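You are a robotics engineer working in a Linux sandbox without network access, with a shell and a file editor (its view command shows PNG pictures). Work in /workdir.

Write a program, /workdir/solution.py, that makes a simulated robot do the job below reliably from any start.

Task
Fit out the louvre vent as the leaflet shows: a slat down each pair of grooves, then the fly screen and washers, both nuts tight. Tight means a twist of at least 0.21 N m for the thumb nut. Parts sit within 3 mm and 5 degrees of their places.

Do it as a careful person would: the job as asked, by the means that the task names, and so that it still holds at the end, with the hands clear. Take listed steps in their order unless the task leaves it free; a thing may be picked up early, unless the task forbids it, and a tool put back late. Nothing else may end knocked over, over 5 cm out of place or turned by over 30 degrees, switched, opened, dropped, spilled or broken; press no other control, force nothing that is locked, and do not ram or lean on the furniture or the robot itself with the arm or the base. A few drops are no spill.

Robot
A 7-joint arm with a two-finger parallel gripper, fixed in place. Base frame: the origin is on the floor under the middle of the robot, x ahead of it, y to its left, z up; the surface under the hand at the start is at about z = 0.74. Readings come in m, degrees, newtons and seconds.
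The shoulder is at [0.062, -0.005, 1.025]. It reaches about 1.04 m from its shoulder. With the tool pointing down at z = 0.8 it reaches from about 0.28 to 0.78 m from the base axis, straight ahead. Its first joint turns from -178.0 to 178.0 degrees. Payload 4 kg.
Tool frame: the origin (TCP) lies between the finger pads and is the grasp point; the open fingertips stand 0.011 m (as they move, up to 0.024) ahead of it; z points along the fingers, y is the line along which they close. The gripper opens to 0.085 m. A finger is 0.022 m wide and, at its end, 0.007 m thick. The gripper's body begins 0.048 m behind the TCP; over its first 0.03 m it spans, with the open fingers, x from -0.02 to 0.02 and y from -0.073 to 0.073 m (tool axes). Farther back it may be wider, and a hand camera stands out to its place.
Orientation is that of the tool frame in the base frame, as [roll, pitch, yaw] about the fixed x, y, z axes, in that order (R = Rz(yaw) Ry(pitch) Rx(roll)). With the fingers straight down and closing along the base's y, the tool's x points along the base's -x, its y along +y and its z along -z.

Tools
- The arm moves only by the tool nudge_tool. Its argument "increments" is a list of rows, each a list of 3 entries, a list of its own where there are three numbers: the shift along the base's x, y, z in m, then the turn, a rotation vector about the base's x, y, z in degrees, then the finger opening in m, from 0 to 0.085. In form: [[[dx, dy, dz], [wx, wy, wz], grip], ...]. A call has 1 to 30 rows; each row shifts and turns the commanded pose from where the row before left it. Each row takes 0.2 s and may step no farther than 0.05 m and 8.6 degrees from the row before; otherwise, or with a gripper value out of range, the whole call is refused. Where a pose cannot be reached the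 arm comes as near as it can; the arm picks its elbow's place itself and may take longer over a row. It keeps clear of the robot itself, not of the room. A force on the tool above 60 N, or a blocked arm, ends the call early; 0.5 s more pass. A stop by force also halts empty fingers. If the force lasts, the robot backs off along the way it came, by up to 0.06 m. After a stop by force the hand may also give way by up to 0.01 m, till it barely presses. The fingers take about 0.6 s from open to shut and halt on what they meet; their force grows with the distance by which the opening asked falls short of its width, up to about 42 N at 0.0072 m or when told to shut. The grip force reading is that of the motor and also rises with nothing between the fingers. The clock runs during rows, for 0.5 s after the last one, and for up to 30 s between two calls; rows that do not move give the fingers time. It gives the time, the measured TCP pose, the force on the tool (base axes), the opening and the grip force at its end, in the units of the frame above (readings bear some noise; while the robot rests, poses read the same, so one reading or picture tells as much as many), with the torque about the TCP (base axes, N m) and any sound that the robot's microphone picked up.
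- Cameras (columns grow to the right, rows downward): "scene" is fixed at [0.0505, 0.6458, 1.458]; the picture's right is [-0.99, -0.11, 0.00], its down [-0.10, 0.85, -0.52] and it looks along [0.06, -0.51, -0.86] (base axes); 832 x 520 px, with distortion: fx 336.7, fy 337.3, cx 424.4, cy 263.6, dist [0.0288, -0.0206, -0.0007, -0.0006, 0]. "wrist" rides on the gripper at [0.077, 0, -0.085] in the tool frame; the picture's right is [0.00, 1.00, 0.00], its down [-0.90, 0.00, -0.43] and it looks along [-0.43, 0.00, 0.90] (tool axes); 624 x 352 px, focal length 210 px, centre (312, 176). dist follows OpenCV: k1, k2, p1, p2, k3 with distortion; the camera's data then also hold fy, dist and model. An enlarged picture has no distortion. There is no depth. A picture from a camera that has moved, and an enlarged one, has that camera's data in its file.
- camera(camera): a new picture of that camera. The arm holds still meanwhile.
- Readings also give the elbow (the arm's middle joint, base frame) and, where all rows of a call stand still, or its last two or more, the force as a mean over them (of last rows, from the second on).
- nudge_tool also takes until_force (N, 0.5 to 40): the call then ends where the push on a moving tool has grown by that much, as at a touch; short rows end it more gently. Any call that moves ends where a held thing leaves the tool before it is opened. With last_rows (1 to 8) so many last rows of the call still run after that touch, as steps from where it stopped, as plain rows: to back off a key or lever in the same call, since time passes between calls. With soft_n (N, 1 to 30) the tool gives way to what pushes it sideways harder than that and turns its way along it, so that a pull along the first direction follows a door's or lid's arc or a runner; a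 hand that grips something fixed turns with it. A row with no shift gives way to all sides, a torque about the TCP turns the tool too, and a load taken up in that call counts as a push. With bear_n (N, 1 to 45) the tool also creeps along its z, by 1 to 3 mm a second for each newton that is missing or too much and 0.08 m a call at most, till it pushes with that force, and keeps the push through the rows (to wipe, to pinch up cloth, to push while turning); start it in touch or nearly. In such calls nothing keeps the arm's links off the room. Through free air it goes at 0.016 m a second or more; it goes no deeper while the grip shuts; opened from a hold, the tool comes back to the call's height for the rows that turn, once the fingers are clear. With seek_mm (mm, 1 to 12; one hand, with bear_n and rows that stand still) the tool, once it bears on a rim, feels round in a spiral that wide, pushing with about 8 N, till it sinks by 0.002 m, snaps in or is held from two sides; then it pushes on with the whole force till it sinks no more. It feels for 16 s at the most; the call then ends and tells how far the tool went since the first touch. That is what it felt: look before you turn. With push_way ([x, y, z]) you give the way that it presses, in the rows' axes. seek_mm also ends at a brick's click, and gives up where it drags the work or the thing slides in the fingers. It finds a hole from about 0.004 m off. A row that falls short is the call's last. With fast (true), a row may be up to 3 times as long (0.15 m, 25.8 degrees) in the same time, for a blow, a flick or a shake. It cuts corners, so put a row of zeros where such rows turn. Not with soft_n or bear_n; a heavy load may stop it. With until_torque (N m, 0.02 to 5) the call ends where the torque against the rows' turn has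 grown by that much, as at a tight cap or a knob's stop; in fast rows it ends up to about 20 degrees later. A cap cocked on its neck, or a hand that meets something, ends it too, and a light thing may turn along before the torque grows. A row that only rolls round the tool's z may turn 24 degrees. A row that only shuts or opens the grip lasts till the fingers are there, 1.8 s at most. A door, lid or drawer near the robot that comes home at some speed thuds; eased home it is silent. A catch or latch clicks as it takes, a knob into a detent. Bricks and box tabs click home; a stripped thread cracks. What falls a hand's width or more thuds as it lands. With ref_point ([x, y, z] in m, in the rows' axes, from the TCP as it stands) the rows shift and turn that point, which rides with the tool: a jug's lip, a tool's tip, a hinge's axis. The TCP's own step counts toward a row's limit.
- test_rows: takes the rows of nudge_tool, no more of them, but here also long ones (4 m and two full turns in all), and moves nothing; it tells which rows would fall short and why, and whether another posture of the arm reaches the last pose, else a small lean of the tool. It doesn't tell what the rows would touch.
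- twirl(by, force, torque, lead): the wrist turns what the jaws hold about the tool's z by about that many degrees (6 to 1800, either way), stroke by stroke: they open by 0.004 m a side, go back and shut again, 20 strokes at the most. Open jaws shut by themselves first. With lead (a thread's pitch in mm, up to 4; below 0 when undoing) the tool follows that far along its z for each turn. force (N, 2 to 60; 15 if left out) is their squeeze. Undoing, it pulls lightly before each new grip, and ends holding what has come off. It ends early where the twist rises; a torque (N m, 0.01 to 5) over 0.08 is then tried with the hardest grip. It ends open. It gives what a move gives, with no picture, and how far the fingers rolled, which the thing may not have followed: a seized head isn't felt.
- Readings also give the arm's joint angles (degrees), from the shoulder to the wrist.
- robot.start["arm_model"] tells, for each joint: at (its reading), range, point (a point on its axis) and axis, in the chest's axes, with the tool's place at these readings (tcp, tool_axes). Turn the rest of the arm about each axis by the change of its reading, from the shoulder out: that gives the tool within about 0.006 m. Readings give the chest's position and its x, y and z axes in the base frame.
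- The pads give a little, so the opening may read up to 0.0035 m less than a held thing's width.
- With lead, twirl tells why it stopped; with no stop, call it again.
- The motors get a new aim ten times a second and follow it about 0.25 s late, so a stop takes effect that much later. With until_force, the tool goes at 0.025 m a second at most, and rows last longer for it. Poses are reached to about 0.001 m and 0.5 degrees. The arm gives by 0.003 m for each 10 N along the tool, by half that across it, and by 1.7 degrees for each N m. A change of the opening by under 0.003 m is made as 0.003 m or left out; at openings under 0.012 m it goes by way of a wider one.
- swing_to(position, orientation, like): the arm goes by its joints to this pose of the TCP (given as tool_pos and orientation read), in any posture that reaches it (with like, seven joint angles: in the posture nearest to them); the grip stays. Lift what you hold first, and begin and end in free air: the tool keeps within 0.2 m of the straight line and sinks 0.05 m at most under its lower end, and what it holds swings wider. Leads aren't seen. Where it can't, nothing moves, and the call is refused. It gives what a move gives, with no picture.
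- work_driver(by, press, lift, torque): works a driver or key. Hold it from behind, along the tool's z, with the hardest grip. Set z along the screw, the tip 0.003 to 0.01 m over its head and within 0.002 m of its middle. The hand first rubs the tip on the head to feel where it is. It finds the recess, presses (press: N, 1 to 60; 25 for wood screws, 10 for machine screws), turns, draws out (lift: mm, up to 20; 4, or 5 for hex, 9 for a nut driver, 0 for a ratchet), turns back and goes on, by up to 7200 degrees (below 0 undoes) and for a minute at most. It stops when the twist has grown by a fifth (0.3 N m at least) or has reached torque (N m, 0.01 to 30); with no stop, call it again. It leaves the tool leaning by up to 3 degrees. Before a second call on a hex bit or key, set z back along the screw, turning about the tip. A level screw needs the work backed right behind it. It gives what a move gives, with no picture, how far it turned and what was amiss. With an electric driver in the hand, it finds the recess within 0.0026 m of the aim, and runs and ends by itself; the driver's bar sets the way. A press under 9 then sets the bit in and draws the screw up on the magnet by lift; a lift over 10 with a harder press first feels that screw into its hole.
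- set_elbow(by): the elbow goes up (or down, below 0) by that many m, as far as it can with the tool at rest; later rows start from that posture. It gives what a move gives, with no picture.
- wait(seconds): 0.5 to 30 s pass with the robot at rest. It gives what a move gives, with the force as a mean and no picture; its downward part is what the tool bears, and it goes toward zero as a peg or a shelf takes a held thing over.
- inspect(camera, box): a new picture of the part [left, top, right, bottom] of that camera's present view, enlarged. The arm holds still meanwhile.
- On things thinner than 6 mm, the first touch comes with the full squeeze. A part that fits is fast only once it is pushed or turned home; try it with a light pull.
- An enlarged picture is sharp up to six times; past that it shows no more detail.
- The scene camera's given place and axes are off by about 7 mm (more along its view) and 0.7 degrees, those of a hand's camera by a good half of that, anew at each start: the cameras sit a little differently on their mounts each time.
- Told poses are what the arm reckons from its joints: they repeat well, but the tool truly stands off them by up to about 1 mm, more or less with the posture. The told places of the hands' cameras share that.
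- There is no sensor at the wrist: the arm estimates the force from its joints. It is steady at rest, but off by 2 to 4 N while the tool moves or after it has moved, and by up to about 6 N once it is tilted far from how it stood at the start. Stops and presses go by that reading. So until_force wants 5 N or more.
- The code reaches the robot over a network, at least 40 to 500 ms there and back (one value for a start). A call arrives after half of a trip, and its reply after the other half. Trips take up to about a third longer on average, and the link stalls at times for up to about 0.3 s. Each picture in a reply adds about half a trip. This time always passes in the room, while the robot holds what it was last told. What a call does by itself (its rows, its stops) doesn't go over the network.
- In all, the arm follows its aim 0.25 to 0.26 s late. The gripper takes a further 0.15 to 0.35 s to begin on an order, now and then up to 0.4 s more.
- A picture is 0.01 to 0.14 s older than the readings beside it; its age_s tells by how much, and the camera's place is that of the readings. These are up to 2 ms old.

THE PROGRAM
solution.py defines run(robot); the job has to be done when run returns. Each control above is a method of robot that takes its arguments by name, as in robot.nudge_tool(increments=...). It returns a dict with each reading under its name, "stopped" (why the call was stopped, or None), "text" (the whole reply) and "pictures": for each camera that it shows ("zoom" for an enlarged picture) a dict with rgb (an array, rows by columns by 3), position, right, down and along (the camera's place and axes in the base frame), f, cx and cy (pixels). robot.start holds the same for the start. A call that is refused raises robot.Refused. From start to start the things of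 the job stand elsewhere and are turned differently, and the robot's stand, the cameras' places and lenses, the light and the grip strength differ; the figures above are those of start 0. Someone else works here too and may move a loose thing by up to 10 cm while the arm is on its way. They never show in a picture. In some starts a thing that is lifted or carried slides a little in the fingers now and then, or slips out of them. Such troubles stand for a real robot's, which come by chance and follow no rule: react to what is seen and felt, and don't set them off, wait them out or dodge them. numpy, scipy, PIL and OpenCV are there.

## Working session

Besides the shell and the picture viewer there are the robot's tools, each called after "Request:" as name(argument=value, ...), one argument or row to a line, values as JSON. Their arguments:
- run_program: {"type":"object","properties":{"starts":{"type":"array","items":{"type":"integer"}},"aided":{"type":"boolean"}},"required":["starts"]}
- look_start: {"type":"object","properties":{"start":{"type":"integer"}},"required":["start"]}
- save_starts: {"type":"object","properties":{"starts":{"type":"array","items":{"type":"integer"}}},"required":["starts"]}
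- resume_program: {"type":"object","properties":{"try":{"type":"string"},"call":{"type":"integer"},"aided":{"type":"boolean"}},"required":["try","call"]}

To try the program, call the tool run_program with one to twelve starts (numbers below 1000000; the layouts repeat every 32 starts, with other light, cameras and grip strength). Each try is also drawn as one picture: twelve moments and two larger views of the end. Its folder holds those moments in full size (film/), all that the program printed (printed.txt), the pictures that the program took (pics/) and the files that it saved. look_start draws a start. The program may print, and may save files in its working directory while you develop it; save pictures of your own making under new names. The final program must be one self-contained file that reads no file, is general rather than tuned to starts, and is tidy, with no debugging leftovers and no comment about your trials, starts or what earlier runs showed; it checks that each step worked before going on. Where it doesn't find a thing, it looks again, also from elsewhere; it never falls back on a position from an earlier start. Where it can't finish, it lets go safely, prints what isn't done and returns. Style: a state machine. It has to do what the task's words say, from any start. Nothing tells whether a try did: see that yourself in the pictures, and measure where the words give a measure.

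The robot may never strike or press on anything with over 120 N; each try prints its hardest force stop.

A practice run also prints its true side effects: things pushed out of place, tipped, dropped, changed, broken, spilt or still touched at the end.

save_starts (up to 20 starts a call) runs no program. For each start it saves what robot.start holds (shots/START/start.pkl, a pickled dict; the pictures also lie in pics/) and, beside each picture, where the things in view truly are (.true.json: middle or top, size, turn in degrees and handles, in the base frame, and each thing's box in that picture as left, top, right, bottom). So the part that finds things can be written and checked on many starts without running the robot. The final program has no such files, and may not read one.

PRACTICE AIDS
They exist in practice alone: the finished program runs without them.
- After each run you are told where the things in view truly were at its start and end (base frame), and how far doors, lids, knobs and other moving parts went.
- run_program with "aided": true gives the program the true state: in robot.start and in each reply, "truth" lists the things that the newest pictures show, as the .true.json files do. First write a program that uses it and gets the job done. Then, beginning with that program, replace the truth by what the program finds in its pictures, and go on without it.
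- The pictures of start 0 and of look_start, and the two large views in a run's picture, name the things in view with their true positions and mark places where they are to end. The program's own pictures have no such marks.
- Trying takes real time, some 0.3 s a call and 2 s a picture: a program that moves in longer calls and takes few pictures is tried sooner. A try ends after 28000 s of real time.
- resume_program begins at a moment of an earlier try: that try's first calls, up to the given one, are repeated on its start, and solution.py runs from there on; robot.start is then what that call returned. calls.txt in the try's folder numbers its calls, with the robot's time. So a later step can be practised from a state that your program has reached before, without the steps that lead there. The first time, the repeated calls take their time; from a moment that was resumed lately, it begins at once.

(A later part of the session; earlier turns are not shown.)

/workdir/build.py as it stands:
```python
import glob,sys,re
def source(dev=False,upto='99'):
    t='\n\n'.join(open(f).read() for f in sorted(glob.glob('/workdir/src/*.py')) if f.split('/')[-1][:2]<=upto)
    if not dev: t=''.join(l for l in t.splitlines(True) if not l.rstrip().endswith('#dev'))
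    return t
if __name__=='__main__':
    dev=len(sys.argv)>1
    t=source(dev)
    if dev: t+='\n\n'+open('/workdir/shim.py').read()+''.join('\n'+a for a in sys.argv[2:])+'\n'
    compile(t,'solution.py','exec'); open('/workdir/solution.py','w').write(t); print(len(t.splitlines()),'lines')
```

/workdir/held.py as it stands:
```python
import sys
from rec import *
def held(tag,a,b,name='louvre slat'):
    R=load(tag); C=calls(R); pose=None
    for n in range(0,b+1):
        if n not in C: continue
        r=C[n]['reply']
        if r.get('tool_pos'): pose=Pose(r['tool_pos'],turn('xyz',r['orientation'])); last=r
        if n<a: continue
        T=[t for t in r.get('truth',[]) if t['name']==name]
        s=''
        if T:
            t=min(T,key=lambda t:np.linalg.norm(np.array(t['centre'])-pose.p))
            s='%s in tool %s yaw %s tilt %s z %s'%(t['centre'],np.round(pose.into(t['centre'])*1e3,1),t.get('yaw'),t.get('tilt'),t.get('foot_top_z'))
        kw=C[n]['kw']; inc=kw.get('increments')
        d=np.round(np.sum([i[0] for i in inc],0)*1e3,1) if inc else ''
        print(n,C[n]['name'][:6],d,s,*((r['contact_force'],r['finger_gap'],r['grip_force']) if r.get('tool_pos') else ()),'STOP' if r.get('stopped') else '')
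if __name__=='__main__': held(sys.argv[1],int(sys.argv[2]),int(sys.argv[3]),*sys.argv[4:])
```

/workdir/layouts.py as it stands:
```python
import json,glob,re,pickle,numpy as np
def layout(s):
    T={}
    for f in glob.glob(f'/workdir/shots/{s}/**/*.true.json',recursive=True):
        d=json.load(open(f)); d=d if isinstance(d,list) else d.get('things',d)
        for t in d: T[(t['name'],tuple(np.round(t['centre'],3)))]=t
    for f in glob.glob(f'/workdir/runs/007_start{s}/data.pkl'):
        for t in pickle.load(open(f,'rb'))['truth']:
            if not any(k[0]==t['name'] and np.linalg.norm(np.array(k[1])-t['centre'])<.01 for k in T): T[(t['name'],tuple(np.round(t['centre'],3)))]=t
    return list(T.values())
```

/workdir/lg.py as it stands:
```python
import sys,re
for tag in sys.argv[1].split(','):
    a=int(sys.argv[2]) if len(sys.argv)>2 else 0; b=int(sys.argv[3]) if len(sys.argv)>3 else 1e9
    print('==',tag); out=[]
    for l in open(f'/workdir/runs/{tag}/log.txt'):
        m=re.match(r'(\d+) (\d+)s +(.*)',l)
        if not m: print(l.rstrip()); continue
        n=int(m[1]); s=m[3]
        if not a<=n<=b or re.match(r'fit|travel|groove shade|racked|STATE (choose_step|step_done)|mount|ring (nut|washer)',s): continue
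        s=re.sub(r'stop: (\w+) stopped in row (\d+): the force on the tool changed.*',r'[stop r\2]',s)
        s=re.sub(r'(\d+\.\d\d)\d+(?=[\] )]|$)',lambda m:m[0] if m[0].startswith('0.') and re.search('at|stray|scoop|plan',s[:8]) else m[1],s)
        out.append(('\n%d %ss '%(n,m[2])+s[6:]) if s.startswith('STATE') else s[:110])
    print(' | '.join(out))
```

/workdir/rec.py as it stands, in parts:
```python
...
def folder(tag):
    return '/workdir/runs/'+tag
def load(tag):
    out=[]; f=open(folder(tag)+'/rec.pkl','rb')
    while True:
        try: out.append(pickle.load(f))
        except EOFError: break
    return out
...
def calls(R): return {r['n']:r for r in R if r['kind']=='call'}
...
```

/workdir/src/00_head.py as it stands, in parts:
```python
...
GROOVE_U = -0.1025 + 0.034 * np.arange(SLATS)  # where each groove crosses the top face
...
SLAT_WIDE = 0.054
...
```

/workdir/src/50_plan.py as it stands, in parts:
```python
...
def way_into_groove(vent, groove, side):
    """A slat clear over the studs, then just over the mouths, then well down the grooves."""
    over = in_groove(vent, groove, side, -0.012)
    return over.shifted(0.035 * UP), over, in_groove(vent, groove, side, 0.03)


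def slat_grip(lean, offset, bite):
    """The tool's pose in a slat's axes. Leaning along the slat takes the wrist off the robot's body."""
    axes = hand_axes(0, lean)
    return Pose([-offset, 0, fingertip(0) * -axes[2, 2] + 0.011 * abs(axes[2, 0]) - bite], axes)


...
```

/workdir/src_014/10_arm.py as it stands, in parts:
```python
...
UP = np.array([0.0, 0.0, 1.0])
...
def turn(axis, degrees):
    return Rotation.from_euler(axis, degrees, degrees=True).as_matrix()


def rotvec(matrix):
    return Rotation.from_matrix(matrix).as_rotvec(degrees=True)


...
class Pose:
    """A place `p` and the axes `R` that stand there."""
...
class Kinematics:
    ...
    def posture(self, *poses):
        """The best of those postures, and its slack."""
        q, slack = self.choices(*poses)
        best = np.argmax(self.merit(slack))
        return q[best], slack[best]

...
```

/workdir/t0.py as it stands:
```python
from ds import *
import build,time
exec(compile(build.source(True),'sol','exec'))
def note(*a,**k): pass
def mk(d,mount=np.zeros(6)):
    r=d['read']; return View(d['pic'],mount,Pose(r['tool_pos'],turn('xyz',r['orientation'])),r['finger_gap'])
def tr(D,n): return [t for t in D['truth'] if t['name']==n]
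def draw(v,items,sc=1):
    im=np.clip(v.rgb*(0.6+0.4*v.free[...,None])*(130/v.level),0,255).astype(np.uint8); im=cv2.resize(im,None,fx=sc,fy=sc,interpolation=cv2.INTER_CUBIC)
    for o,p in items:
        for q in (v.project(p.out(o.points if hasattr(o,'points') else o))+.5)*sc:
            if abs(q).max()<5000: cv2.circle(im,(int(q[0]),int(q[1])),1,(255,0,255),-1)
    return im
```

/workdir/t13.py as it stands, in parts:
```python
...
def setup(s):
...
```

```bash
cd /workdir; python lg.py 015_start5 25 330 | cut -c1-420; python lg.py 015_start8 80 200 | cut -c1-420
```

```text
== 015_start5

25 58s find_slats | slats 6 0 | 
42 106s choose_slat | plan 0 slat loose 4 (20 0.0000 0.0160 0 0.0260 34.40 92.65) | 
42 106s take_slat | stop: nudge_tool stopped in row 3: the held thing left the tool; the commanded pose is now the measured one | SETBACK the part slipped out of the fingers | DROP at [0.4788 0.4378 0.8400] lifted [0.0007 0.0001 0.0279] carry_slat | 
60 140s recover | 
62 143s find_vent | 
66 150s find_slats | slats 6 0 | 
79 189s choose_slat | plan 0 slat loose 3 (20 0.0000 0.0160 0 0.0260 34.50 94.50) | 
79 189s take_slat | 
97 224s carry_slat | slat shift -1.23 | 
102 235s square_slat | [stop r13] | press True [-0.14 2.57 0.50] [1.30 -0.30 2.60] | [stop r4] | press True [-0.52 1.38 1.01] [2.40 -0.70 1.80] | squared [-1.69 1.16 -0.80] [-2.82 0.34 2.60] | 
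107 247s insert_slat | enter 0.00 0.00 at 1.08 rise 0.15 [0.70 1.20 5.20] | enter 0.00 0.02 at 24.64 rise None [-2.60 4.90 12.30] | 
121 265s square_slat | press False [-0.38 1.14 -6.53] [0.80 0.40 -0.10] | [stop r13] | press True [3.06 3.83 -25.35] [0.10 -0.30 1.10] | [stop r11] | press True [1.05 5.61 -35.83] [2.00 1.40 2.10] | [stop r5] | press True [1.91 4.94 -35.45] [3.20 3.50 3.00] | squared [-4.63 4.75 -3.35] [2.77 -0.30 -29.67] | 
128 281s insert_slat | enter 0.00 0.00 at -0.00 rise -0.02 [-0.30 1.90 9.80] | 
140 296s square_slat | [stop r13] | press True [-0.76 1.54 1.05] [0.80 3.10 3.30] | [stop r5] | press True [-1.18 1.42 0.59] [1.70 3.30 3.40] | squared [0.34 1.14 -0.79] [3.59 -0.06 -27.58] | 
145 306s insert_slat | enter 0.00 0.00 at -0.35 rise 0.18 [1.00 -1.30 4.20] | 
157 320s square_slat | press False [-1.53 2.90 -2.08] [-0.40 1.20 9.20] | [stop r6] | press True [-3.11 5.32 -6.13] [2.00 1.70 1.00] | [stop r5] | press True [-3.67 6.42 -7.20] [2.40 0.60 1.30] | [stop r5] | press True [-3.90 6.79 -8.06] [2.30 2.10 3.70] | SETBACK the slat does not come to rest on the vent | 
162 332s recover | 
164 335s find_vent | 
170 351s carry_slat | slat shift 0.0491 | 
176 370s insert_slat | enter 0.00 0.00 at 0.40 rise 0.03 [-0.10 -0.60 5.00] | [stop r2] | enter 0.00 0.02 at 3.26 rise -0.00 [1.80 0.90 0.30] | 
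186 385s square_slat | press False [-1.02 1.05 -1.30] [-2.30 1.30 10.20] | [stop r6] | press True [-2.05 3.61 -4.85] [2.30 0.70 2.30] | [stop r5] | press True [-3.61 4.97 -6.09] [0.00 1.90 3.30] | [stop r6] | press True [-4.55 5.61 -7.97] [1.50 1.10 0.80] | SETBACK the slat does not come to rest on the vent | 
191 396s recover | 
193 399s find_vent | 
199 416s carry_slat | slat shift -3.00 | 
205 435s square_slat | SETBACK the slat does not enter its grooves | 
205 435s recover | 
207 439s find_vent | 
213 456s carry_slat | slat shift -4.35 | 
220 476s square_slat | press False [-1.87 1.45 -1.29] [-1.80 2.30 10.30] | stop: nudge_tool stopped in row 5: the held thing left the tool; the commanded pose is now the measured one | SETBACK the part slipped out of the fingers | DROP at [0.4508 0.1428 0.8152] lifted [-0.0278 -0.2957 0.0021] carry_slat | 
223 485s recover | 
225 488s find_vent | 
231 504s find_slats | red at [0.5069 0.1309 0.7700] 1.05 | stray [0.4990 0.1362 0.7742 76.52 16.77 90.15] -22974.69 0.9641 0.0000 | slats 5 1 | 
260 590s choose_slat | plan 0 slat loose 5 (30 0.0000 0.0160 -45.00 0.0260 20.40 93.26) | 
260 590s take_stray | scoop 0.0143 [0.0000 1.20 14.70] | scoop 0.0059 [0.6000 0.6000 -0.5000] | 
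268 625s carry_slat | slat shift -0.2010 | 
273 634s square_slat | press False [-0.37 1.81 -3.75] [2.00 -1.10 7.00] | [stop r5] | press True [-0.05 3.95 -5.68] [3.30 -1.00 1.90] | [stop r5] | press True [-0.53 5.97 -7.28] [2.60 -2.50 2.90] | [stop r5] | press True [-0.85 5.53 -7.29] [3.50 1.40 3.10] | squared [-3.75 5.42 -3.80] [-0.75 -0.12 -4.55] | 
280 650s insert_slat | enter 0.00 0.00 at 0.70 rise 0.36 [0.60 1.70 5.70] | enter 0.00 0.02 at 21.62 rise None [1.40 4.20 8.30] | 
294 668s square_slat | press False [0.34 -0.16 -5.83] [2.10 0.00 -0.60] | [stop r11] | press True [2.60 2.22 -21.20] [1.90 -1.20 1.50] | [stop r10] | press True [0.87 3.28 -30.74] [1.70 0.70 1.80] | [stop r4] | press True [1.45 2.61 -30.42] [1.20 1.10 3.70] | squared [-4.25 2.30 -1.63] [9.64 0.08 -31.93] | 
301 683s insert_slat | enter 0.00 0.00 at 0.11 rise 0.16 [0.50 0.40 7.60] | [stop r2] | enter 0.00 0.02 at 2.35 rise 0.19 [1.60 0.80 2.30] | 
311 695s square_slat | [stop r12] | press True [-2.03 1.31 -0.89] [2.00 1.50 5.00] | [stop r5] | press True [-2.41 1.67 -1.48] [1.60 2.10 3.60] | squared [-1.47 1.75 -1.23] [11.07 -0.04 -31.42] | 
316 704s insert_slat | enter 0.00 0.00 at 0.48 rise -0.54 [1.00 1.10 7.00] | 
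328 719s square_slat | press False [-0.67 1.90 -0.96] [0.50 -0.30 8.50]
== 015_start8

80 154s check_slat | height 0 -0.19 | 
88 175s choose_slat | plan 1 slat loose 3 (20 0.0000 0.0220 0 0.0360 37.81 84.66) | 
88 175s take_slat | 
109 212s carry_slat | slat shift -1.71 | 
114 221s square_slat | [stop r13] | press True [0.24 0.90 2.16] [-1.50 2.10 2.70] | [stop r5] | press True [0.04 1.58 1.21] [-1.90 2.40 2.70] | [stop r4] | press True [-0.23 1.66 1.15] [-1.50 2.50 4.00] | squared [-1.67 1.48 -1.03] [-3.42 0.02 4.28] | 
120 232s insert_slat | enter 0.00 0.00 at 1.40 rise 0.47 [-1.60 3.10 5.40] | 
132 243s square_slat | press False [-1.28 2.10 -1.97] [-6.50 1.60 9.60] | [stop r6] | press True [-1.01 5.50 -5.14] [-1.00 1.80 2.00] | [stop r5] | press True [-1.40 7.08 -6.23] [-0.90 2.80 2.20] | press False [-1.98 10.60 -29.61] [2.70 2.40 7.80] | SETBACK the slat does not come to rest on the vent | 
137 255s recover | 
139 258s find_vent | 
146 274s carry_slat | slat shift -0.2563 | 
152 291s insert_slat | enter -0.70 0.00 at 3.38 rise -0.31 [-1.10 2.70 0.70] | enter -0.70 0.03 at 36.60 rise -0.32 [-0.90 1.30 -1.30] | 
168 310s check_slat | height 1 -0.27 | 
176 332s find_slats | slats 4 0 | 
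187 359s choose_slat | plan 2 slat loose 0 (20 0.0000 0.0220 0 0.0360 43.37 87.39) | 
187 359s take_slat
```

```bash
cd /workdir; python held.py 015_start5 100 128 | cut -c1-200; python held.py 015_start8 113 137 | cut -c1-200
```

```text
100 swing_  [0.428, 0.149, 0.859] in tool [-15.4   0.1  39.4] yaw 89.0 tilt 35 z [0.833, 0.885] [1.9, 0.4, -0.5] 0.0059 41.5 
101 camera  [0.428, 0.149, 0.859] in tool [-15.4   0.1  39.4] yaw 89.0 tilt 35 z [0.833, 0.885] 
102 inspec  [0.428, 0.149, 0.859] in tool [-15.4   0.1  39.4] yaw 89.0 tilt 35 z [0.833, 0.885] 
103 nudge_ [ 10.9   1.2 -28.1] [0.438, 0.15, 0.831] in tool [-14.9  -0.3  39.4] yaw 89.0 tilt 35 z [0.805, 0.857] [2.3, 0.5, -0.2] 0.0059 40.8 
104 nudge_ [ 13.8   0.  -19.7] [0.451, 0.151, 0.819] in tool [-15.2  -0.   38.5] yaw 90.0 tilt 36 z [0.795, 0.842] [1.3, -0.3, 2.6] 0.0059 40.6 STOP
105 nudge_ [ 13.8   0.  -19.7] [0.451, 0.151, 0.819] in tool [-15.1  -1.1  39.1] yaw 90.0 tilt 36 z [0.795, 0.842] [2.4, -0.7, 1.8] 0.0059 40.9 STOP
106 inspec  [0.451, 0.151, 0.819] in tool [-15.1  -1.1  39.1] yaw 90.0 tilt 36 z [0.795, 0.842] 
107 nudge_ [-5.7 -0.   8.2] [0.443, 0.151, 0.825] in tool [-15.2  -0.3  38.7] yaw 90.0 tilt 36 z [0.8, 0.849] [1.9, -0.8, 0.6] 0.0059 40.6 
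108 nudge_ [-16.9  -1.5   2. ] [0.427, 0.149, 0.827] in tool [-15.3   0.3  39.3] yaw 90.0 tilt 36 z [0.803, 0.852] [1.3, 0.8, -2.2] 0.0059 40.7 
109 camera  [0.428, 0.149, 0.827] in tool [-15.5  -0.5  39.9] yaw 90.0 tilt 36 z [0.803, 0.852] 
110 nudge_ [ 2.7  0.5 -6.5] [0.43, 0.15, 0.82] in tool [-15.4  -0.5  39.9] yaw 90.0 tilt 35 z [0.796, 0.845] [2.2, -0.8, 0.1] 0.0059 40.6 
111 nudge_ [ 0.3 -0.5  0.1] [0.429, 0.15, 0.82] in tool [-15.3   0.2  39.5] yaw 90.0 tilt 35 z [0.796, 0.845] [2.3, -0.9, 0.1] 0.0059 40.9 
112 nudge_ [ 0.4 -0.4  0.1] [0.43, 0.149, 0.82] in tool [-15.    0.3  39.2] yaw 90.0 tilt 35 z [0.796, 0.845] [2.2, -0.8, -1.2] 0.0059 40.6 
113 nudge_ [-0.3 -0.   0.3] [0.431, 0.149, 0.821] in tool [-14.8  -0.5  39.2] yaw 90.0 tilt 35 z [0.797, 0.845] [2.1, -0.1, 0.4] 0.0059 40.8 
114 nudge_ [-0.4  0.2  0.1] [0.43, 0.15, 0.822] in tool [-15.2  -0.9  38.9] yaw 90.0 tilt 35 z [0.798, 0.846] [2.4, 0.3, 0.0] 0.0059 40.6 
115 nudge_ [ 0.3 -0.3 -0.3] [0.429, 0.149, 0.821] in tool [-15.4   0.3  39. ] yaw 90.0 tilt 35 z [0.797, 0.846] [2.2, -0.8, 0.4] 0.0059 40.7 
116 nudge_ [ 0.3  0.2 -0.3] [0.431, 0.149, 0.821] in tool [-15.1  -0.8  39.3] yaw 90.0 tilt 35 z [0.796, 0.845] [3.8, 0.5, -1.0] 0.0059 40.3 
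117 nudge_ [ 4.  -0.  -6.5] [0.435, 0.148, 0.816] in tool [-15.   -0.6  40. ] yaw 90.0 tilt 36 z [0.791, 0.842] [0.7, 1.2, 5.2] 0.0059 40.8 
118 inspec  [0.434, 0.148, 0.816] in tool [-14.8   0.2  39.5] yaw 90.0 tilt 36 z [0.791, 0.842] 
119 nudge_ [ 15.2   0.5 -22.6] [0.449, 0.148, 0.797] in tool [-10.7  -0.5  41.6] yaw 83.0 tilt 40 z [0.754, 0.841] [-2.6, 4.9, 12.3] 0.0064 41.3 
120 inspec  [0.449, 0.148, 0.797] in tool [-10.7  -0.5  41.6] yaw 83.0 tilt 40 z [0.753, 0.841] 
121 nudge_ [-26.9  -3.7  36.1] [0.423, 0.141, 0.827] in tool [-10.   -1.   41.9] yaw 81.0 tilt 38 z [0.786, 0.869] [3.5, -0.2, -0.1] 0.0059 40.9 
122 nudge_ [16.2  3.1  5.6] [0.44, 0.144, 0.833] in tool [-10.4  -0.8  41.7] yaw 82.0 tilt 39 z [0.79, 0.877] [2.8, -0.2, -1.7] 0.0059 41.1 
123 nudge_ [ 13.8   0.  -19.7] [0.454, 0.144, 0.814] in tool [-9.9 -0.9 41.2] yaw 82.0 tilt 38 z [0.77, 0.857] [0.8, 0.4, -0.1] 0.0059 40.4 
124 nudge_ [ 13.8   0.  -19.7] [0.467, 0.14, 0.8] in tool [-9.9 -0.6 41.5] yaw 81.0 tilt 39 z [0.755, 0.845] [0.1, -0.3, 1.1] 0.0059 41.1 STOP
125 nudge_ [ 13.8   0.  -19.7] [0.475, 0.14, 0.793] in tool [-8.2 -1.2 42. ] yaw 78.0 tilt 42 z [0.741, 0.845] [2.0, 1.4, 2.1] 0.0059 41.2 STOP
126 nudge_ [ 13.8   0.  -19.7] [0.474, 0.139, 0.793] in tool [-7.9 -0.9 41.9] yaw 78.0 tilt 43 z [0.741, 0.845] [3.2, 3.5, 3.0] 0.0059 40.5 STOP
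127 inspec  [0.474, 0.139, 0.793] in tool [-7.9 -0.9 41.9] yaw 78.0 tilt 43 z [0.741, 0.845] 
128 nudge_ [-5.7 -0.   8.2] [0.467, 0.138, 0.799] in tool [-7.6 -0.6 41.3] yaw 78.0 tilt 42 z [0.747, 0.85] [1.9, 0.8, 0.3] 0.0059 40.4 
113 camera  [0.36, 0.2, 0.859] in tool [-12.4  -0.7  35.8] yaw 89.0 tilt 35 z [0.833, 0.885] 
114 inspec  [0.36, 0.201, 0.859] in tool [-13.3  -0.7  35.5] yaw 89.0 tilt 35 z [0.834, 0.885] 
115 nudge_ [ 13.3  -0.  -28. ] [0.373, 0.2, 0.832] in tool [-12.4  -0.2  35.2] yaw 89.0 tilt 35 z [0.807, 0.857] [0.2, 3.8, -1.2] 0.0059 33.4 
116 nudge_ [ 13.8   0.  -19.7] [0.383, 0.201, 0.819] in tool [-13.3  -0.4  35.2] yaw 89.0 tilt 35 z [0.795, 0.843] [-1.5, 2.1, 2.7] 0.0059 33.7 STOP
117 nudge_ [ 13.8   0.  -19.7] [0.384, 0.201, 0.819] in tool [-13.   -0.5  34.9] yaw 89.0 tilt 36 z [0.795, 0.842] [-1.9, 2.4, 2.7] 0.0059 33.7 STOP
118 nudge_ [ 13.8   0.  -19.7] [0.384, 0.201, 0.819] in tool [-12.8  -0.4  34.9] yaw 89.0 tilt 36 z [0.795, 0.842] [-1.5, 2.5, 4.0] 0.0059 34.3 STOP
119 inspec  [0.384, 0.201, 0.819] in tool [-12.8  -0.4  34.9] yaw 90.0 tilt 36 z [0.795, 0.842] 
120 nudge_ [-5.7 -0.   8.2] [0.378, 0.201, 0.825] in tool [-13.   -0.7  35.4] yaw 90.0 tilt 35 z [0.801, 0.849] [-2.0, 2.5, -0.1] 0.0059 34.0 
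121 nudge_ [-18.1  -1.7   1.8] [0.36, 0.199, 0.827] in tool [-13.4  -0.3  35.3] yaw 90.0 tilt 35 z [0.803, 0.852] [-1.7, 2.5, 1.0] 0.0059 34.1 
122 camera  [0.36, 0.199, 0.827] in tool [-13.4  -0.3  35.3] yaw 90.0 tilt 35 z [0.803, 0.852] 
123 nudge_ [ 3.3  0.4 -6.5] [0.363, 0.199, 0.82] in tool [-13.   -0.3  35. ] yaw 90.0 tilt 35 z [0.796, 0.844] [-0.9, 2.9, 0.3] 0.0059 34.3 
124 nudge_ [0.2 0.1 0.6] [0.363, 0.199, 0.821] in tool [-12.7   0.   35.2] yaw 90.0 tilt 36 z [0.797, 0.845] [-1.9, 3.4, -0.5] 0.0059 34.1 
125 nudge_ [ 0.2  0.  -0.1] [0.364, 0.2, 0.821] in tool [-12.9  -0.3  34.9] yaw 90.0 tilt 36 z [0.797, 0.845] [-1.2, 3.3, 0.7] 0.0059 34.5 
126 nudge_ [-0.4 -0.4  0.2] [0.363, 0.199, 0.822] in tool [-12.9  -0.3  34.8] yaw 90.0 tilt 36 z [0.798, 0.845] [-0.5, 3.3, 1.0] 0.0059 34.1 
127 nudge_ [ 0.2  0.2 -0.4] [0.363, 0.199, 0.821] in tool [-12.9  -0.4  35.3] yaw 90.0 tilt 35 z [0.797, 0.845] [-0.7, 3.5, 0.9] 0.0059 34.1 
128 nudge_ [ 0.3  0.  -0.1] [0.364, 0.199, 0.82] in tool [-12.9  -0.4  35.8] yaw 90.0 tilt 35 z [0.796, 0.845] [-1.9, 2.6, 0.7] 0.0059 33.2 
129 nudge_ [-0.2 -0.1  0.3] [0.364, 0.199, 0.821] in tool [-12.8  -0.2  36. ] yaw 90.0 tilt 35 z [0.798, 0.845] [-1.1, 2.7, 0.7] 0.0059 34.2 
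130 nudge_ [ 4.5 -0.2 -7.2] [0.367, 0.199, 0.815] in tool [-13.4   0.1  35.6] yaw 90.0 tilt 36 z [0.789, 0.842] [-1.6, 3.1, 5.4] 0.0059 33.6 
131 inspec  [0.367, 0.199, 0.815] in tool [-13.4   0.1  35.6] yaw 90.0 tilt 36 z [0.789, 0.842] 
132 nudge_ [-12.    1.1  17.9] [0.356, 0.2, 0.831] in tool [-12.7  -0.5  35.7] yaw 90.0 tilt 35 z [0.807, 0.855] [-1.7, 2.8, -1.4] 0.0059 34.5 
133 nudge_ [15.9 -0.6  1.9] [0.372, 0.199, 0.834] in tool [-12.6  -0.1  35.3] yaw 90.0 tilt 36 z [0.809, 0.859] [-1.3, 2.2, -0.4] 0.0059 33.8 
134 nudge_ [ 13.8   0.  -19.7] [0.385, 0.201, 0.819] in tool [-13.1  -0.4  34.4] yaw 89.0 tilt 36 z [0.795, 0.842] [-6.5, 1.6, 9.6] 0.0059 33.7 
135 nudge_ [ 13.8   0.  -19.7] [0.39, 0.2, 0.818] in tool [-12.7  -0.2  35.1] yaw 90.0 tilt 37 z [0.795, 0.842] [-1.0, 1.8, 2.0] 0.0059 34.0 STOP
136 nudge_ [ 13.8   0.  -19.7] [0.392, 0.201, 0.818] in tool [-13.4  -0.2  35. ] yaw 90.0 tilt 37 z [0.795, 0.842] [-0.9, 2.8, 2.2] 0.0059 33.9 STOP
137 nudge_ [ 13.8   0.  -19.7] [0.409, 0.201, 0.802] in tool [-12.7  -1.1  34.7] yaw 90.0 tilt 39 z [0.778, 0.825] [2.7, 2.4, 7.8] 0.0064 34.0 
```

```bash
cd /workdir; cat > t25.py <<'E'
from rec import *
import re
for tag in sys.argv[1:]:
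    R=load(tag); C=calls(R); o=[]
    for l in open(folder(tag)+'/log.txt'):
        m=re.match(r'(\d+) \d+s enter (\S+) (0.00\d+) at (\S+) rise (\S+)',l)
        if not m: continue
        n=int(m[1])-1; a,b=C[n-1]['reply'],C[n]['reply']
        if not a.get('tool_pos'): continue
        A,B=(Pose(r['tool_pos'],turn('xyz',r['orientation'])) for r in (a,b))
        inc=np.array([i[1] for i in C[n]['kw']['increments']]).sum(0)
        d=(rotvec(B.R@A.R.T)-inc)@A.R[:,1]; dm=(np.array(b['moment'])-a['moment'])@A.R[:,1]
        o.append((round(float(m[4]),1),'%d at %.1f tilt %+.2f mom %+.2f rise %s F %.0f%s'%(n,float(m[4]),d,dm,m[5][:5],b['contact_force'][2]-a['contact_force'][2],' STOP'*bool(b['stopped']))))
    print(tag); print(' | '.join(t for _,t in sorted(o)))
E
python t25.py 015_start5 015_start8 014_start12 014_start16
cat > t26.py <<'E'
from t13 import *
for s in [0,1,5,6,7,8,9,10,14,18,20,26,27,28,29,31]:
    S=setup(s)
    if not S: continue
    arm,b,vent,slats,rack=S; o=[]
    for gr in (0,2,5):
        r=[]
        for tilt in (None,12,0):
            best=None
            for lean in range(20,61,5):
                for side in (-1,1):
                    g=slat_grip(lean,0,.019); way=[p*g for p in way_into_groove(vent,gr,side)]
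                    if tilt is not None:
                        way+=[vent*Pose([GROOVE_U[gr]+.017,0,h],turn('y',-t)@turn('z',90*side))*Pose(SLAT_WIDE*UP)*g for h,t in((.03,24),(.03,tilt),(0,tilt))]
                    sl=arm.kin.posture(*way)[1]
                    if sl>6 and best is None: best='%d%s'%(lean,'+' if side>0 else '')
            r.append(best or '--')
        o.append('/'.join(r))
    print(s,vent.p[:2],*o,sep='  ')
E
python t26.py
```

```text
015_start5
460 at -2.4 tilt +0.24 mom -0.20 rise None F -5 STOP | 345 at -2.0 tilt -0.32 mom -0.07 rise 0.294 F 2 STOP | 409 at -1.5 tilt -0.29 mom -0.27 rise -0.01 F 4 STOP | 155 at -0.4 tilt -0.55 mom -0.55 rise 0.187 F 5 | 362 at -0.2 tilt -0.21 mom -0.23 rise -0.08 F 6 | 138 at -0.0 tilt -0.13 mom +0.11 rise -0.02 F 10 | 442 at 0.0 tilt -0.09 mom -0.21 rise -0.05 F 7 | 307 at 0.1 tilt +0.14 mom +0.43 rise 0.166 F 7 | 182 at 0.4 tilt -0.12 mom -0.20 rise 0.033 F 6 | 326 at 0.5 tilt -0.52 mom +0.04 rise -0.54 F 6 | 390 at 0.6 tilt +0.10 mom -0.20 rise -0.44 F 7 | 290 at 0.7 tilt +1.19 mom +0.53 rise 0.361 F 6 | 117 at 1.1 tilt +0.47 mom +0.36 rise 0.152 F 6 | 749 at 2.7 tilt -0.13 mom +0.01 rise 0.054 F 1 | 705 at 2.9 tilt -0.01 mom +0.09 rise 0.068 F 1 | 801 at 3.1 tilt +0.19 mom -0.26 rise -0.12 F 1 | 557 at 3.2 tilt +0.04 mom +0.19 rise -0.05 F 1 | 657 at 3.2 tilt +0.21 mom -0.07 rise -0.12 F 0 | 607 at 3.4 tilt +0.07 mom -0.19 rise 0.245 F 2
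015_start8
396 at -0.4 tilt +0.03 mom +0.10 rise None F 7 | 414 at -0.3 tilt +0.36 mom +0.46 rise None F 9 | 431 at 0.4 tilt -0.22 mom +0.31 rise None F 8 | 130 at 1.4 tilt +0.72 mom +0.49 rise 0.478 F 5 | 216 at 1.7 tilt -0.69 mom -0.11 rise -0.05 F 4 | 74 at 2.6 tilt -0.33 mom -0.09 rise -0.22 F 1 | 162 at 3.4 tilt +0.10 mom +0.12 rise -0.31 F 1
014_start12
200 at 6.7 tilt +0.29 mom +0.04 rise 2.92 F 5 | 153 at 7.7 tilt +0.24 mom +0.10 rise -0.15 F 1 | 266 at 8.1 tilt +0.06 mom +0.07 rise 0.107 F 1 | 56 at 8.1 tilt -0.14 mom +0.20 rise 0.013 F -1 | 220 at 8.6 tilt +0.17 mom -0.32 rise 0.169 F 1 | 106 at 8.7 tilt -0.07 mom +0.27 rise -0.06 F 1 | 312 at 8.8 tilt -0.01 mom +0.14 rise -0.32 F -0
014_start16
305 at 6.2 tilt +0.66 mom +0.47 rise 2.56 F 6 | 159 at 7.5 tilt +0.23 mom -0.06 rise 0.148 F 1 | 58 at 7.6 tilt -0.12 mom -0.08 rise -0.09 F 1 | 108 at 7.7 tilt +0.14 mom +0.17 rise -0.03 F -0 | 250 at 8.3 tilt -0.23 mom -0.04 rise 0.190 F 1 | 207 at 8.4 tilt +0.07 mom -0.23 rise 0.145 F 2 | 325 at 8.6 tilt -0.19 mom -0.18 rise -0.07 F -0
0  [0.45 0.15]  20/20/60  20/20/20  20/20/20
1  [0.5  0.05]  35/35/35  20/20/20  20/20/20
5  [0.55 0.15]  20/20/20  20/20/20  20/20/20
6  [0.4 0. ]  55/55/55  50/50/50  30/30/30
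7  [0.45 0.  ]  50/50/50  40/40/40  20/20/20
8  [0.45 0.2 ]  20/20/55  20/20/20  20/20/20
9  [0.55 0.1 ]  20/20/20  20/20/20  20/20/20
10  [ 0.353 -0.283]  45/45/45  35/35/35  20/20/20
14  [0.55 0.05]  25/25/25  20/20/20  20/20/20
18  [0.45 0.05]  40/40/--  30/30/30  20/20/20
20  [0.55 0.15]  20/20/20  20/20/20  20/20/20
26  [0.55 0.1 ]  20/20/20  20/20/20  20/20/20
27  [0.4  0.15]  20/20/25  20/20/55  20/20/20
28  [0.45 0.2 ]  20/20/55  20/20/20  20/20/20
29  [0.45 0.2 ]  20/20/55  20/20/20  20/20/20
31  [0.4 0.2]  20/20/20  20/20/50  20/20/20
```

```bash
cd /workdir && wc -l src/* && cat src/00_head.py src/10_arm.py src/15_hand.py
```

```text
   47 src/00_head.py
  134 src/10_arm.py
   35 src/15_hand.py
  206 src/20_see.py
   74 src/25_things.py
   68 src/30_bench.py
   66 src/35_slats.py
  216 src/40_move.py
  157 src/50_plan.py
  720 src/60_job.py
 1723 total
"""Fit out the louvre vent: six slats, the fly screen, two washers and two thumb nuts.

A state machine does the job. Things are found and measured with the wrist camera, by
fitting their known outlines to the pictures. The vent's own axes are u (toward its TOP
mark), v (to the left of that) and up, from the middle of its top face.
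"""

import itertools
from types import SimpleNamespace

import cv2
import numpy as np
from scipy.optimize import differential_evolution
from scipy.spatial.transform import Rotation

# ---------------------------------------------------------------- the kit (m, degrees)

TABLE_Z = 0.74

VENT_OUTER = (0.150, 0.130)
VENT_INNER = (0.115, 0.095)
VENT_HEIGHT = 0.055
SLATS = 6
GROOVE_U = -0.1025 + 0.034 * np.arange(SLATS)  # where each groove crosses the top face
GROOVE_TILT = 35.0
GROOVE_END = 0.103
STUD_V = (0.114, -0.114)
STUD_HEIGHT = 0.030

SLAT_HALF = 0.102
SLAT_THICK = 0.006
SLAT_WIDE = 0.054
SLAT_RACKED = 0.062                            # its upper edge over the table, in the rack

RACK_HALF = (0.085, 0.135)
RACK_FLOOR = 0.008
RAIL_SPAN = (0.062, 0.080)
RAIL_HEIGHT = 0.026

SCREEN_HALF = 0.125
SCREEN_THICK = 0.008
HANDLE_HALF = (0.030, 0.007)
HANDLE_HEIGHT = 0.022

LEAFLET_HALF = 0.21
LEAFLET_LENGTH = 0.30
LEAFLET_LEAN = 28.0
# ---------------------------------------------------------------- geometry

UP = np.array([0.0, 0.0, 1.0])


def unit(v):
    v = np.asarray(v, float)
    return v / np.linalg.norm(v, axis=-1, keepdims=True)


def turn(axis, degrees):
    return Rotation.from_euler(axis, degrees, degrees=True).as_matrix()


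def rotvec(matrix):
    return Rotation.from_matrix(matrix).as_rotvec(degrees=True)


def from_rotvec(degrees):
    return Rotation.from_rotvec(degrees, degrees=True).as_matrix()


def wrap(degrees, period=360.0):
    return (degrees + period / 2) % period - period / 2


def bearing(v):
    return float(np.degrees(np.arctan2(v[1], v[0])))


def along_bearing(degrees):
    return turn("z", degrees)[:, 0]


def hand_axes(heading, lean=0.0):
    """Fingers down, the camera side toward `heading`, the tips leaned that way."""
    return turn("z", heading) @ turn("y", -lean) @ np.diag([1.0, -1.0, -1.0])


class Pose:
    """A place `p` and the axes `R` that stand there."""

    def __init__(self, p, R=None):
        self.p = np.array(p, float)
        self.R = np.eye(3) if R is None else np.array(R, float)

    @staticmethod
    def flat(x, y, z, yaw):
        return Pose([x, y, z], turn("z", yaw))

    def __mul__(self, other):
        return Pose(self.out(other.p), self.R @ other.R)

    def inverse(self):
        return Pose(-self.p @ self.R, self.R.T)

    def out(self, points):
        return np.asarray(points, float) @ self.R.T + self.p

    def into(self, points):
        return (np.asarray(points, float) - self.p) @ self.R

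    def shifted(self, by):
        return Pose(self.p + by, self.R)

    def adjusted(self, x):
        """Shifted by x[:3] (mm) and turned by x[3:6] (degrees) in its own axes."""
        return self * Pose(np.asarray(x[:3]) * 1e-3, from_rotvec(x[3:6]))

    @property
    def yaw(self):
        return bearing(self.R[:, 0])


# ---------------------------------------------------------------- the arm's reach

class Kinematics:
    """The arm as shoulder, elbow and wrist, sized from the robot's own model."""

    TWISTS = np.arange(-90.0, 91.0, 10.0)      # of the third joint, which swings the elbow aside

    def __init__(self, start):
        model = start["arm_model"]
        points = np.array(model["point"]) + start["chest position"]
        self.shoulder = np.array([points[0, 0], points[0, 1], points[1, 2]])
        self.upper = np.linalg.norm(points[3] - points[1])
        self.fore = np.linalg.norm(points[5] - points[3])
        self.hand = np.linalg.norm(np.array(model["tcp"]) + start["chest position"] - points[5])
        self.limit = np.array(model["range"])[:, 1]

    def azimuth(self, p):
        return bearing(np.asarray(p) - self.shoulder)

    def postures(self, pose):
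        """For each twist: the joint angles that reach a pose, and their slack, the degrees left
        to a joint's limit, to a straightened joint or to an elbow that swings low or behind."""
        reach = pose.p - self.hand * pose.R[:, 2] - self.shoulder
        fold = (reach @ reach - self.upper ** 2 - self.fore ** 2) / (2 * self.upper * self.fore)
        bend, twist = np.arccos(np.clip(fold, -1, 1)), np.radians(self.TWISTS)
        aside = -self.fore * np.sin(bend) * np.sin(twist)
        ahead = np.sqrt(np.maximum(reach[:2] @ reach[:2] - aside ** 2, 0))
        pan = np.arctan2(reach[1], reach[0]) - np.arctan2(aside, ahead)
        tilt = np.arctan2(ahead, reach[2]) - np.arctan2(self.fore * np.sin(bend) * np.cos(twist),
                                                        self.upper + self.fore * np.cos(bend))
        upper = Rotation.from_euler("ZYZ", np.c_[pan, tilt, -twist]).as_matrix()
        M = (upper @ turn("y", np.degrees(bend))).transpose(0, 2, 1) @ (pose.R * [-1, -1, 1])
        q = np.degrees(np.c_[pan, tilt, twist, bend + 0 * twist, -np.arctan2(M[:, 1, 2], M[:, 0, 2]),
                             np.arccos(np.clip(M[:, 2, 2], -1, 1)), -np.arctan2(M[:, 2, 1], -M[:, 2, 0])])
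        room = (self.limit - np.abs(q)) * [1, 1, 1, 2, 1, 1, 1]
        elbow = self.upper * upper[:, :, 2]
        return q, np.c_[room, q[:, 3] - 10, q[:, 5], 300 * (elbow[:, ::2] - [-0.1, 0.05]), 300 * ahead - 30].min(1)

    def choices(self, *poses):
        """The postures at the first pose, each with the slack that it keeps through all the poses."""
        every = [self.postures(pose) for pose in poses]
        first = every[0][0]
        return first, np.min([np.where(np.abs(q - first).max(1) > 150, -90.0, slack) for q, slack in every], 0)

    def posture(self, *poses):
        """The best of those postures, and its slack."""
        q, slack = self.choices(*poses)
        best = np.argmax(self.merit(slack))
        return q[best], slack[best]

    def merit(self, slack):
        return np.minimum(slack, 25) - 0.08 * abs(self.TWISTS)

    def tool(self, q):
        R = turn("ZYZ", [q[0], q[1], -q[2]])
        p = self.shoulder + self.upper * R[:, 2]
        R = R @ turn("y", q[3])
        p = p + self.fore * R[:, 2]
        R = R @ turn("ZYZ", [-q[4], q[5], -q[6]])
        return Pose(p + self.hand * R[:, 2], R @ np.diag([-1.0, -1.0, 1.0]))
# ---------------------------------------------------------------- the hand's shape

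CAMERA_LEAN = 25.5                             # with this lean the camera looks straight down
CAMERA = Pose([0.0768, 0.0, -0.0847], turn("y", -CAMERA_LEAN) @ turn("z", 90))


def fingertip(gap):
    """How far the fingertips stand ahead of the TCP."""
    return float(np.interp(gap, [0.025, 0.04, 0.06, 0.085], [0.024, 0.0223, 0.0185, 0.011]))


def finger_boxes(gap):
    """The fingers and their links as boxes (lower and upper corner, tool axes)."""
    tip, inner = fingertip(gap), gap / 2
    left = [[[-0.011, inner, tip - 0.020], [0.011, inner + 0.008, tip]],
            [[-0.011, inner, tip - 0.038], [0.011, inner + 0.013, tip - 0.020]],
            [[-0.014, inner, tip - 0.046], [0.014, inner + 0.024, tip - 0.038]],
            [[-0.020, inner, tip - 0.058], [0.020, inner + 0.033, tip - 0.046]],
            [[-0.020, 0.0, tip - 0.072], [0.020, min(inner + 0.046, 0.075), tip - 0.058]],
            [[-0.020, 0.0, -0.078], [0.020, 0.064 + 0.12 * gap, -0.048]]]
    return np.vstack([left, np.sort(np.array(left) * [1, -1, 1], 1)])


def hand_boxes(gap):
    """All of the hand up to the wrist: fingers, body, camera and forward arm link."""
    return np.vstack([finger_boxes(gap),
                      [[[-0.038, -0.055, -0.110], [0.038, 0.055, -0.072]],
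                       [[-0.055, -0.045, -0.150], [0.045, 0.045, -0.110]],
                       [[0.060, -0.018, -0.118], [0.100, 0.018, -0.078]],
                       [[0.000, -0.047, -0.200], [0.085, 0.047, -0.135]],
                       [[-0.047, -0.047, -0.360], [0.047, 0.047, -0.150]]]])


def corners(box, margin=0.0):
    return np.array(list(itertools.product(*np.transpose(box) + [-margin, margin])))
```

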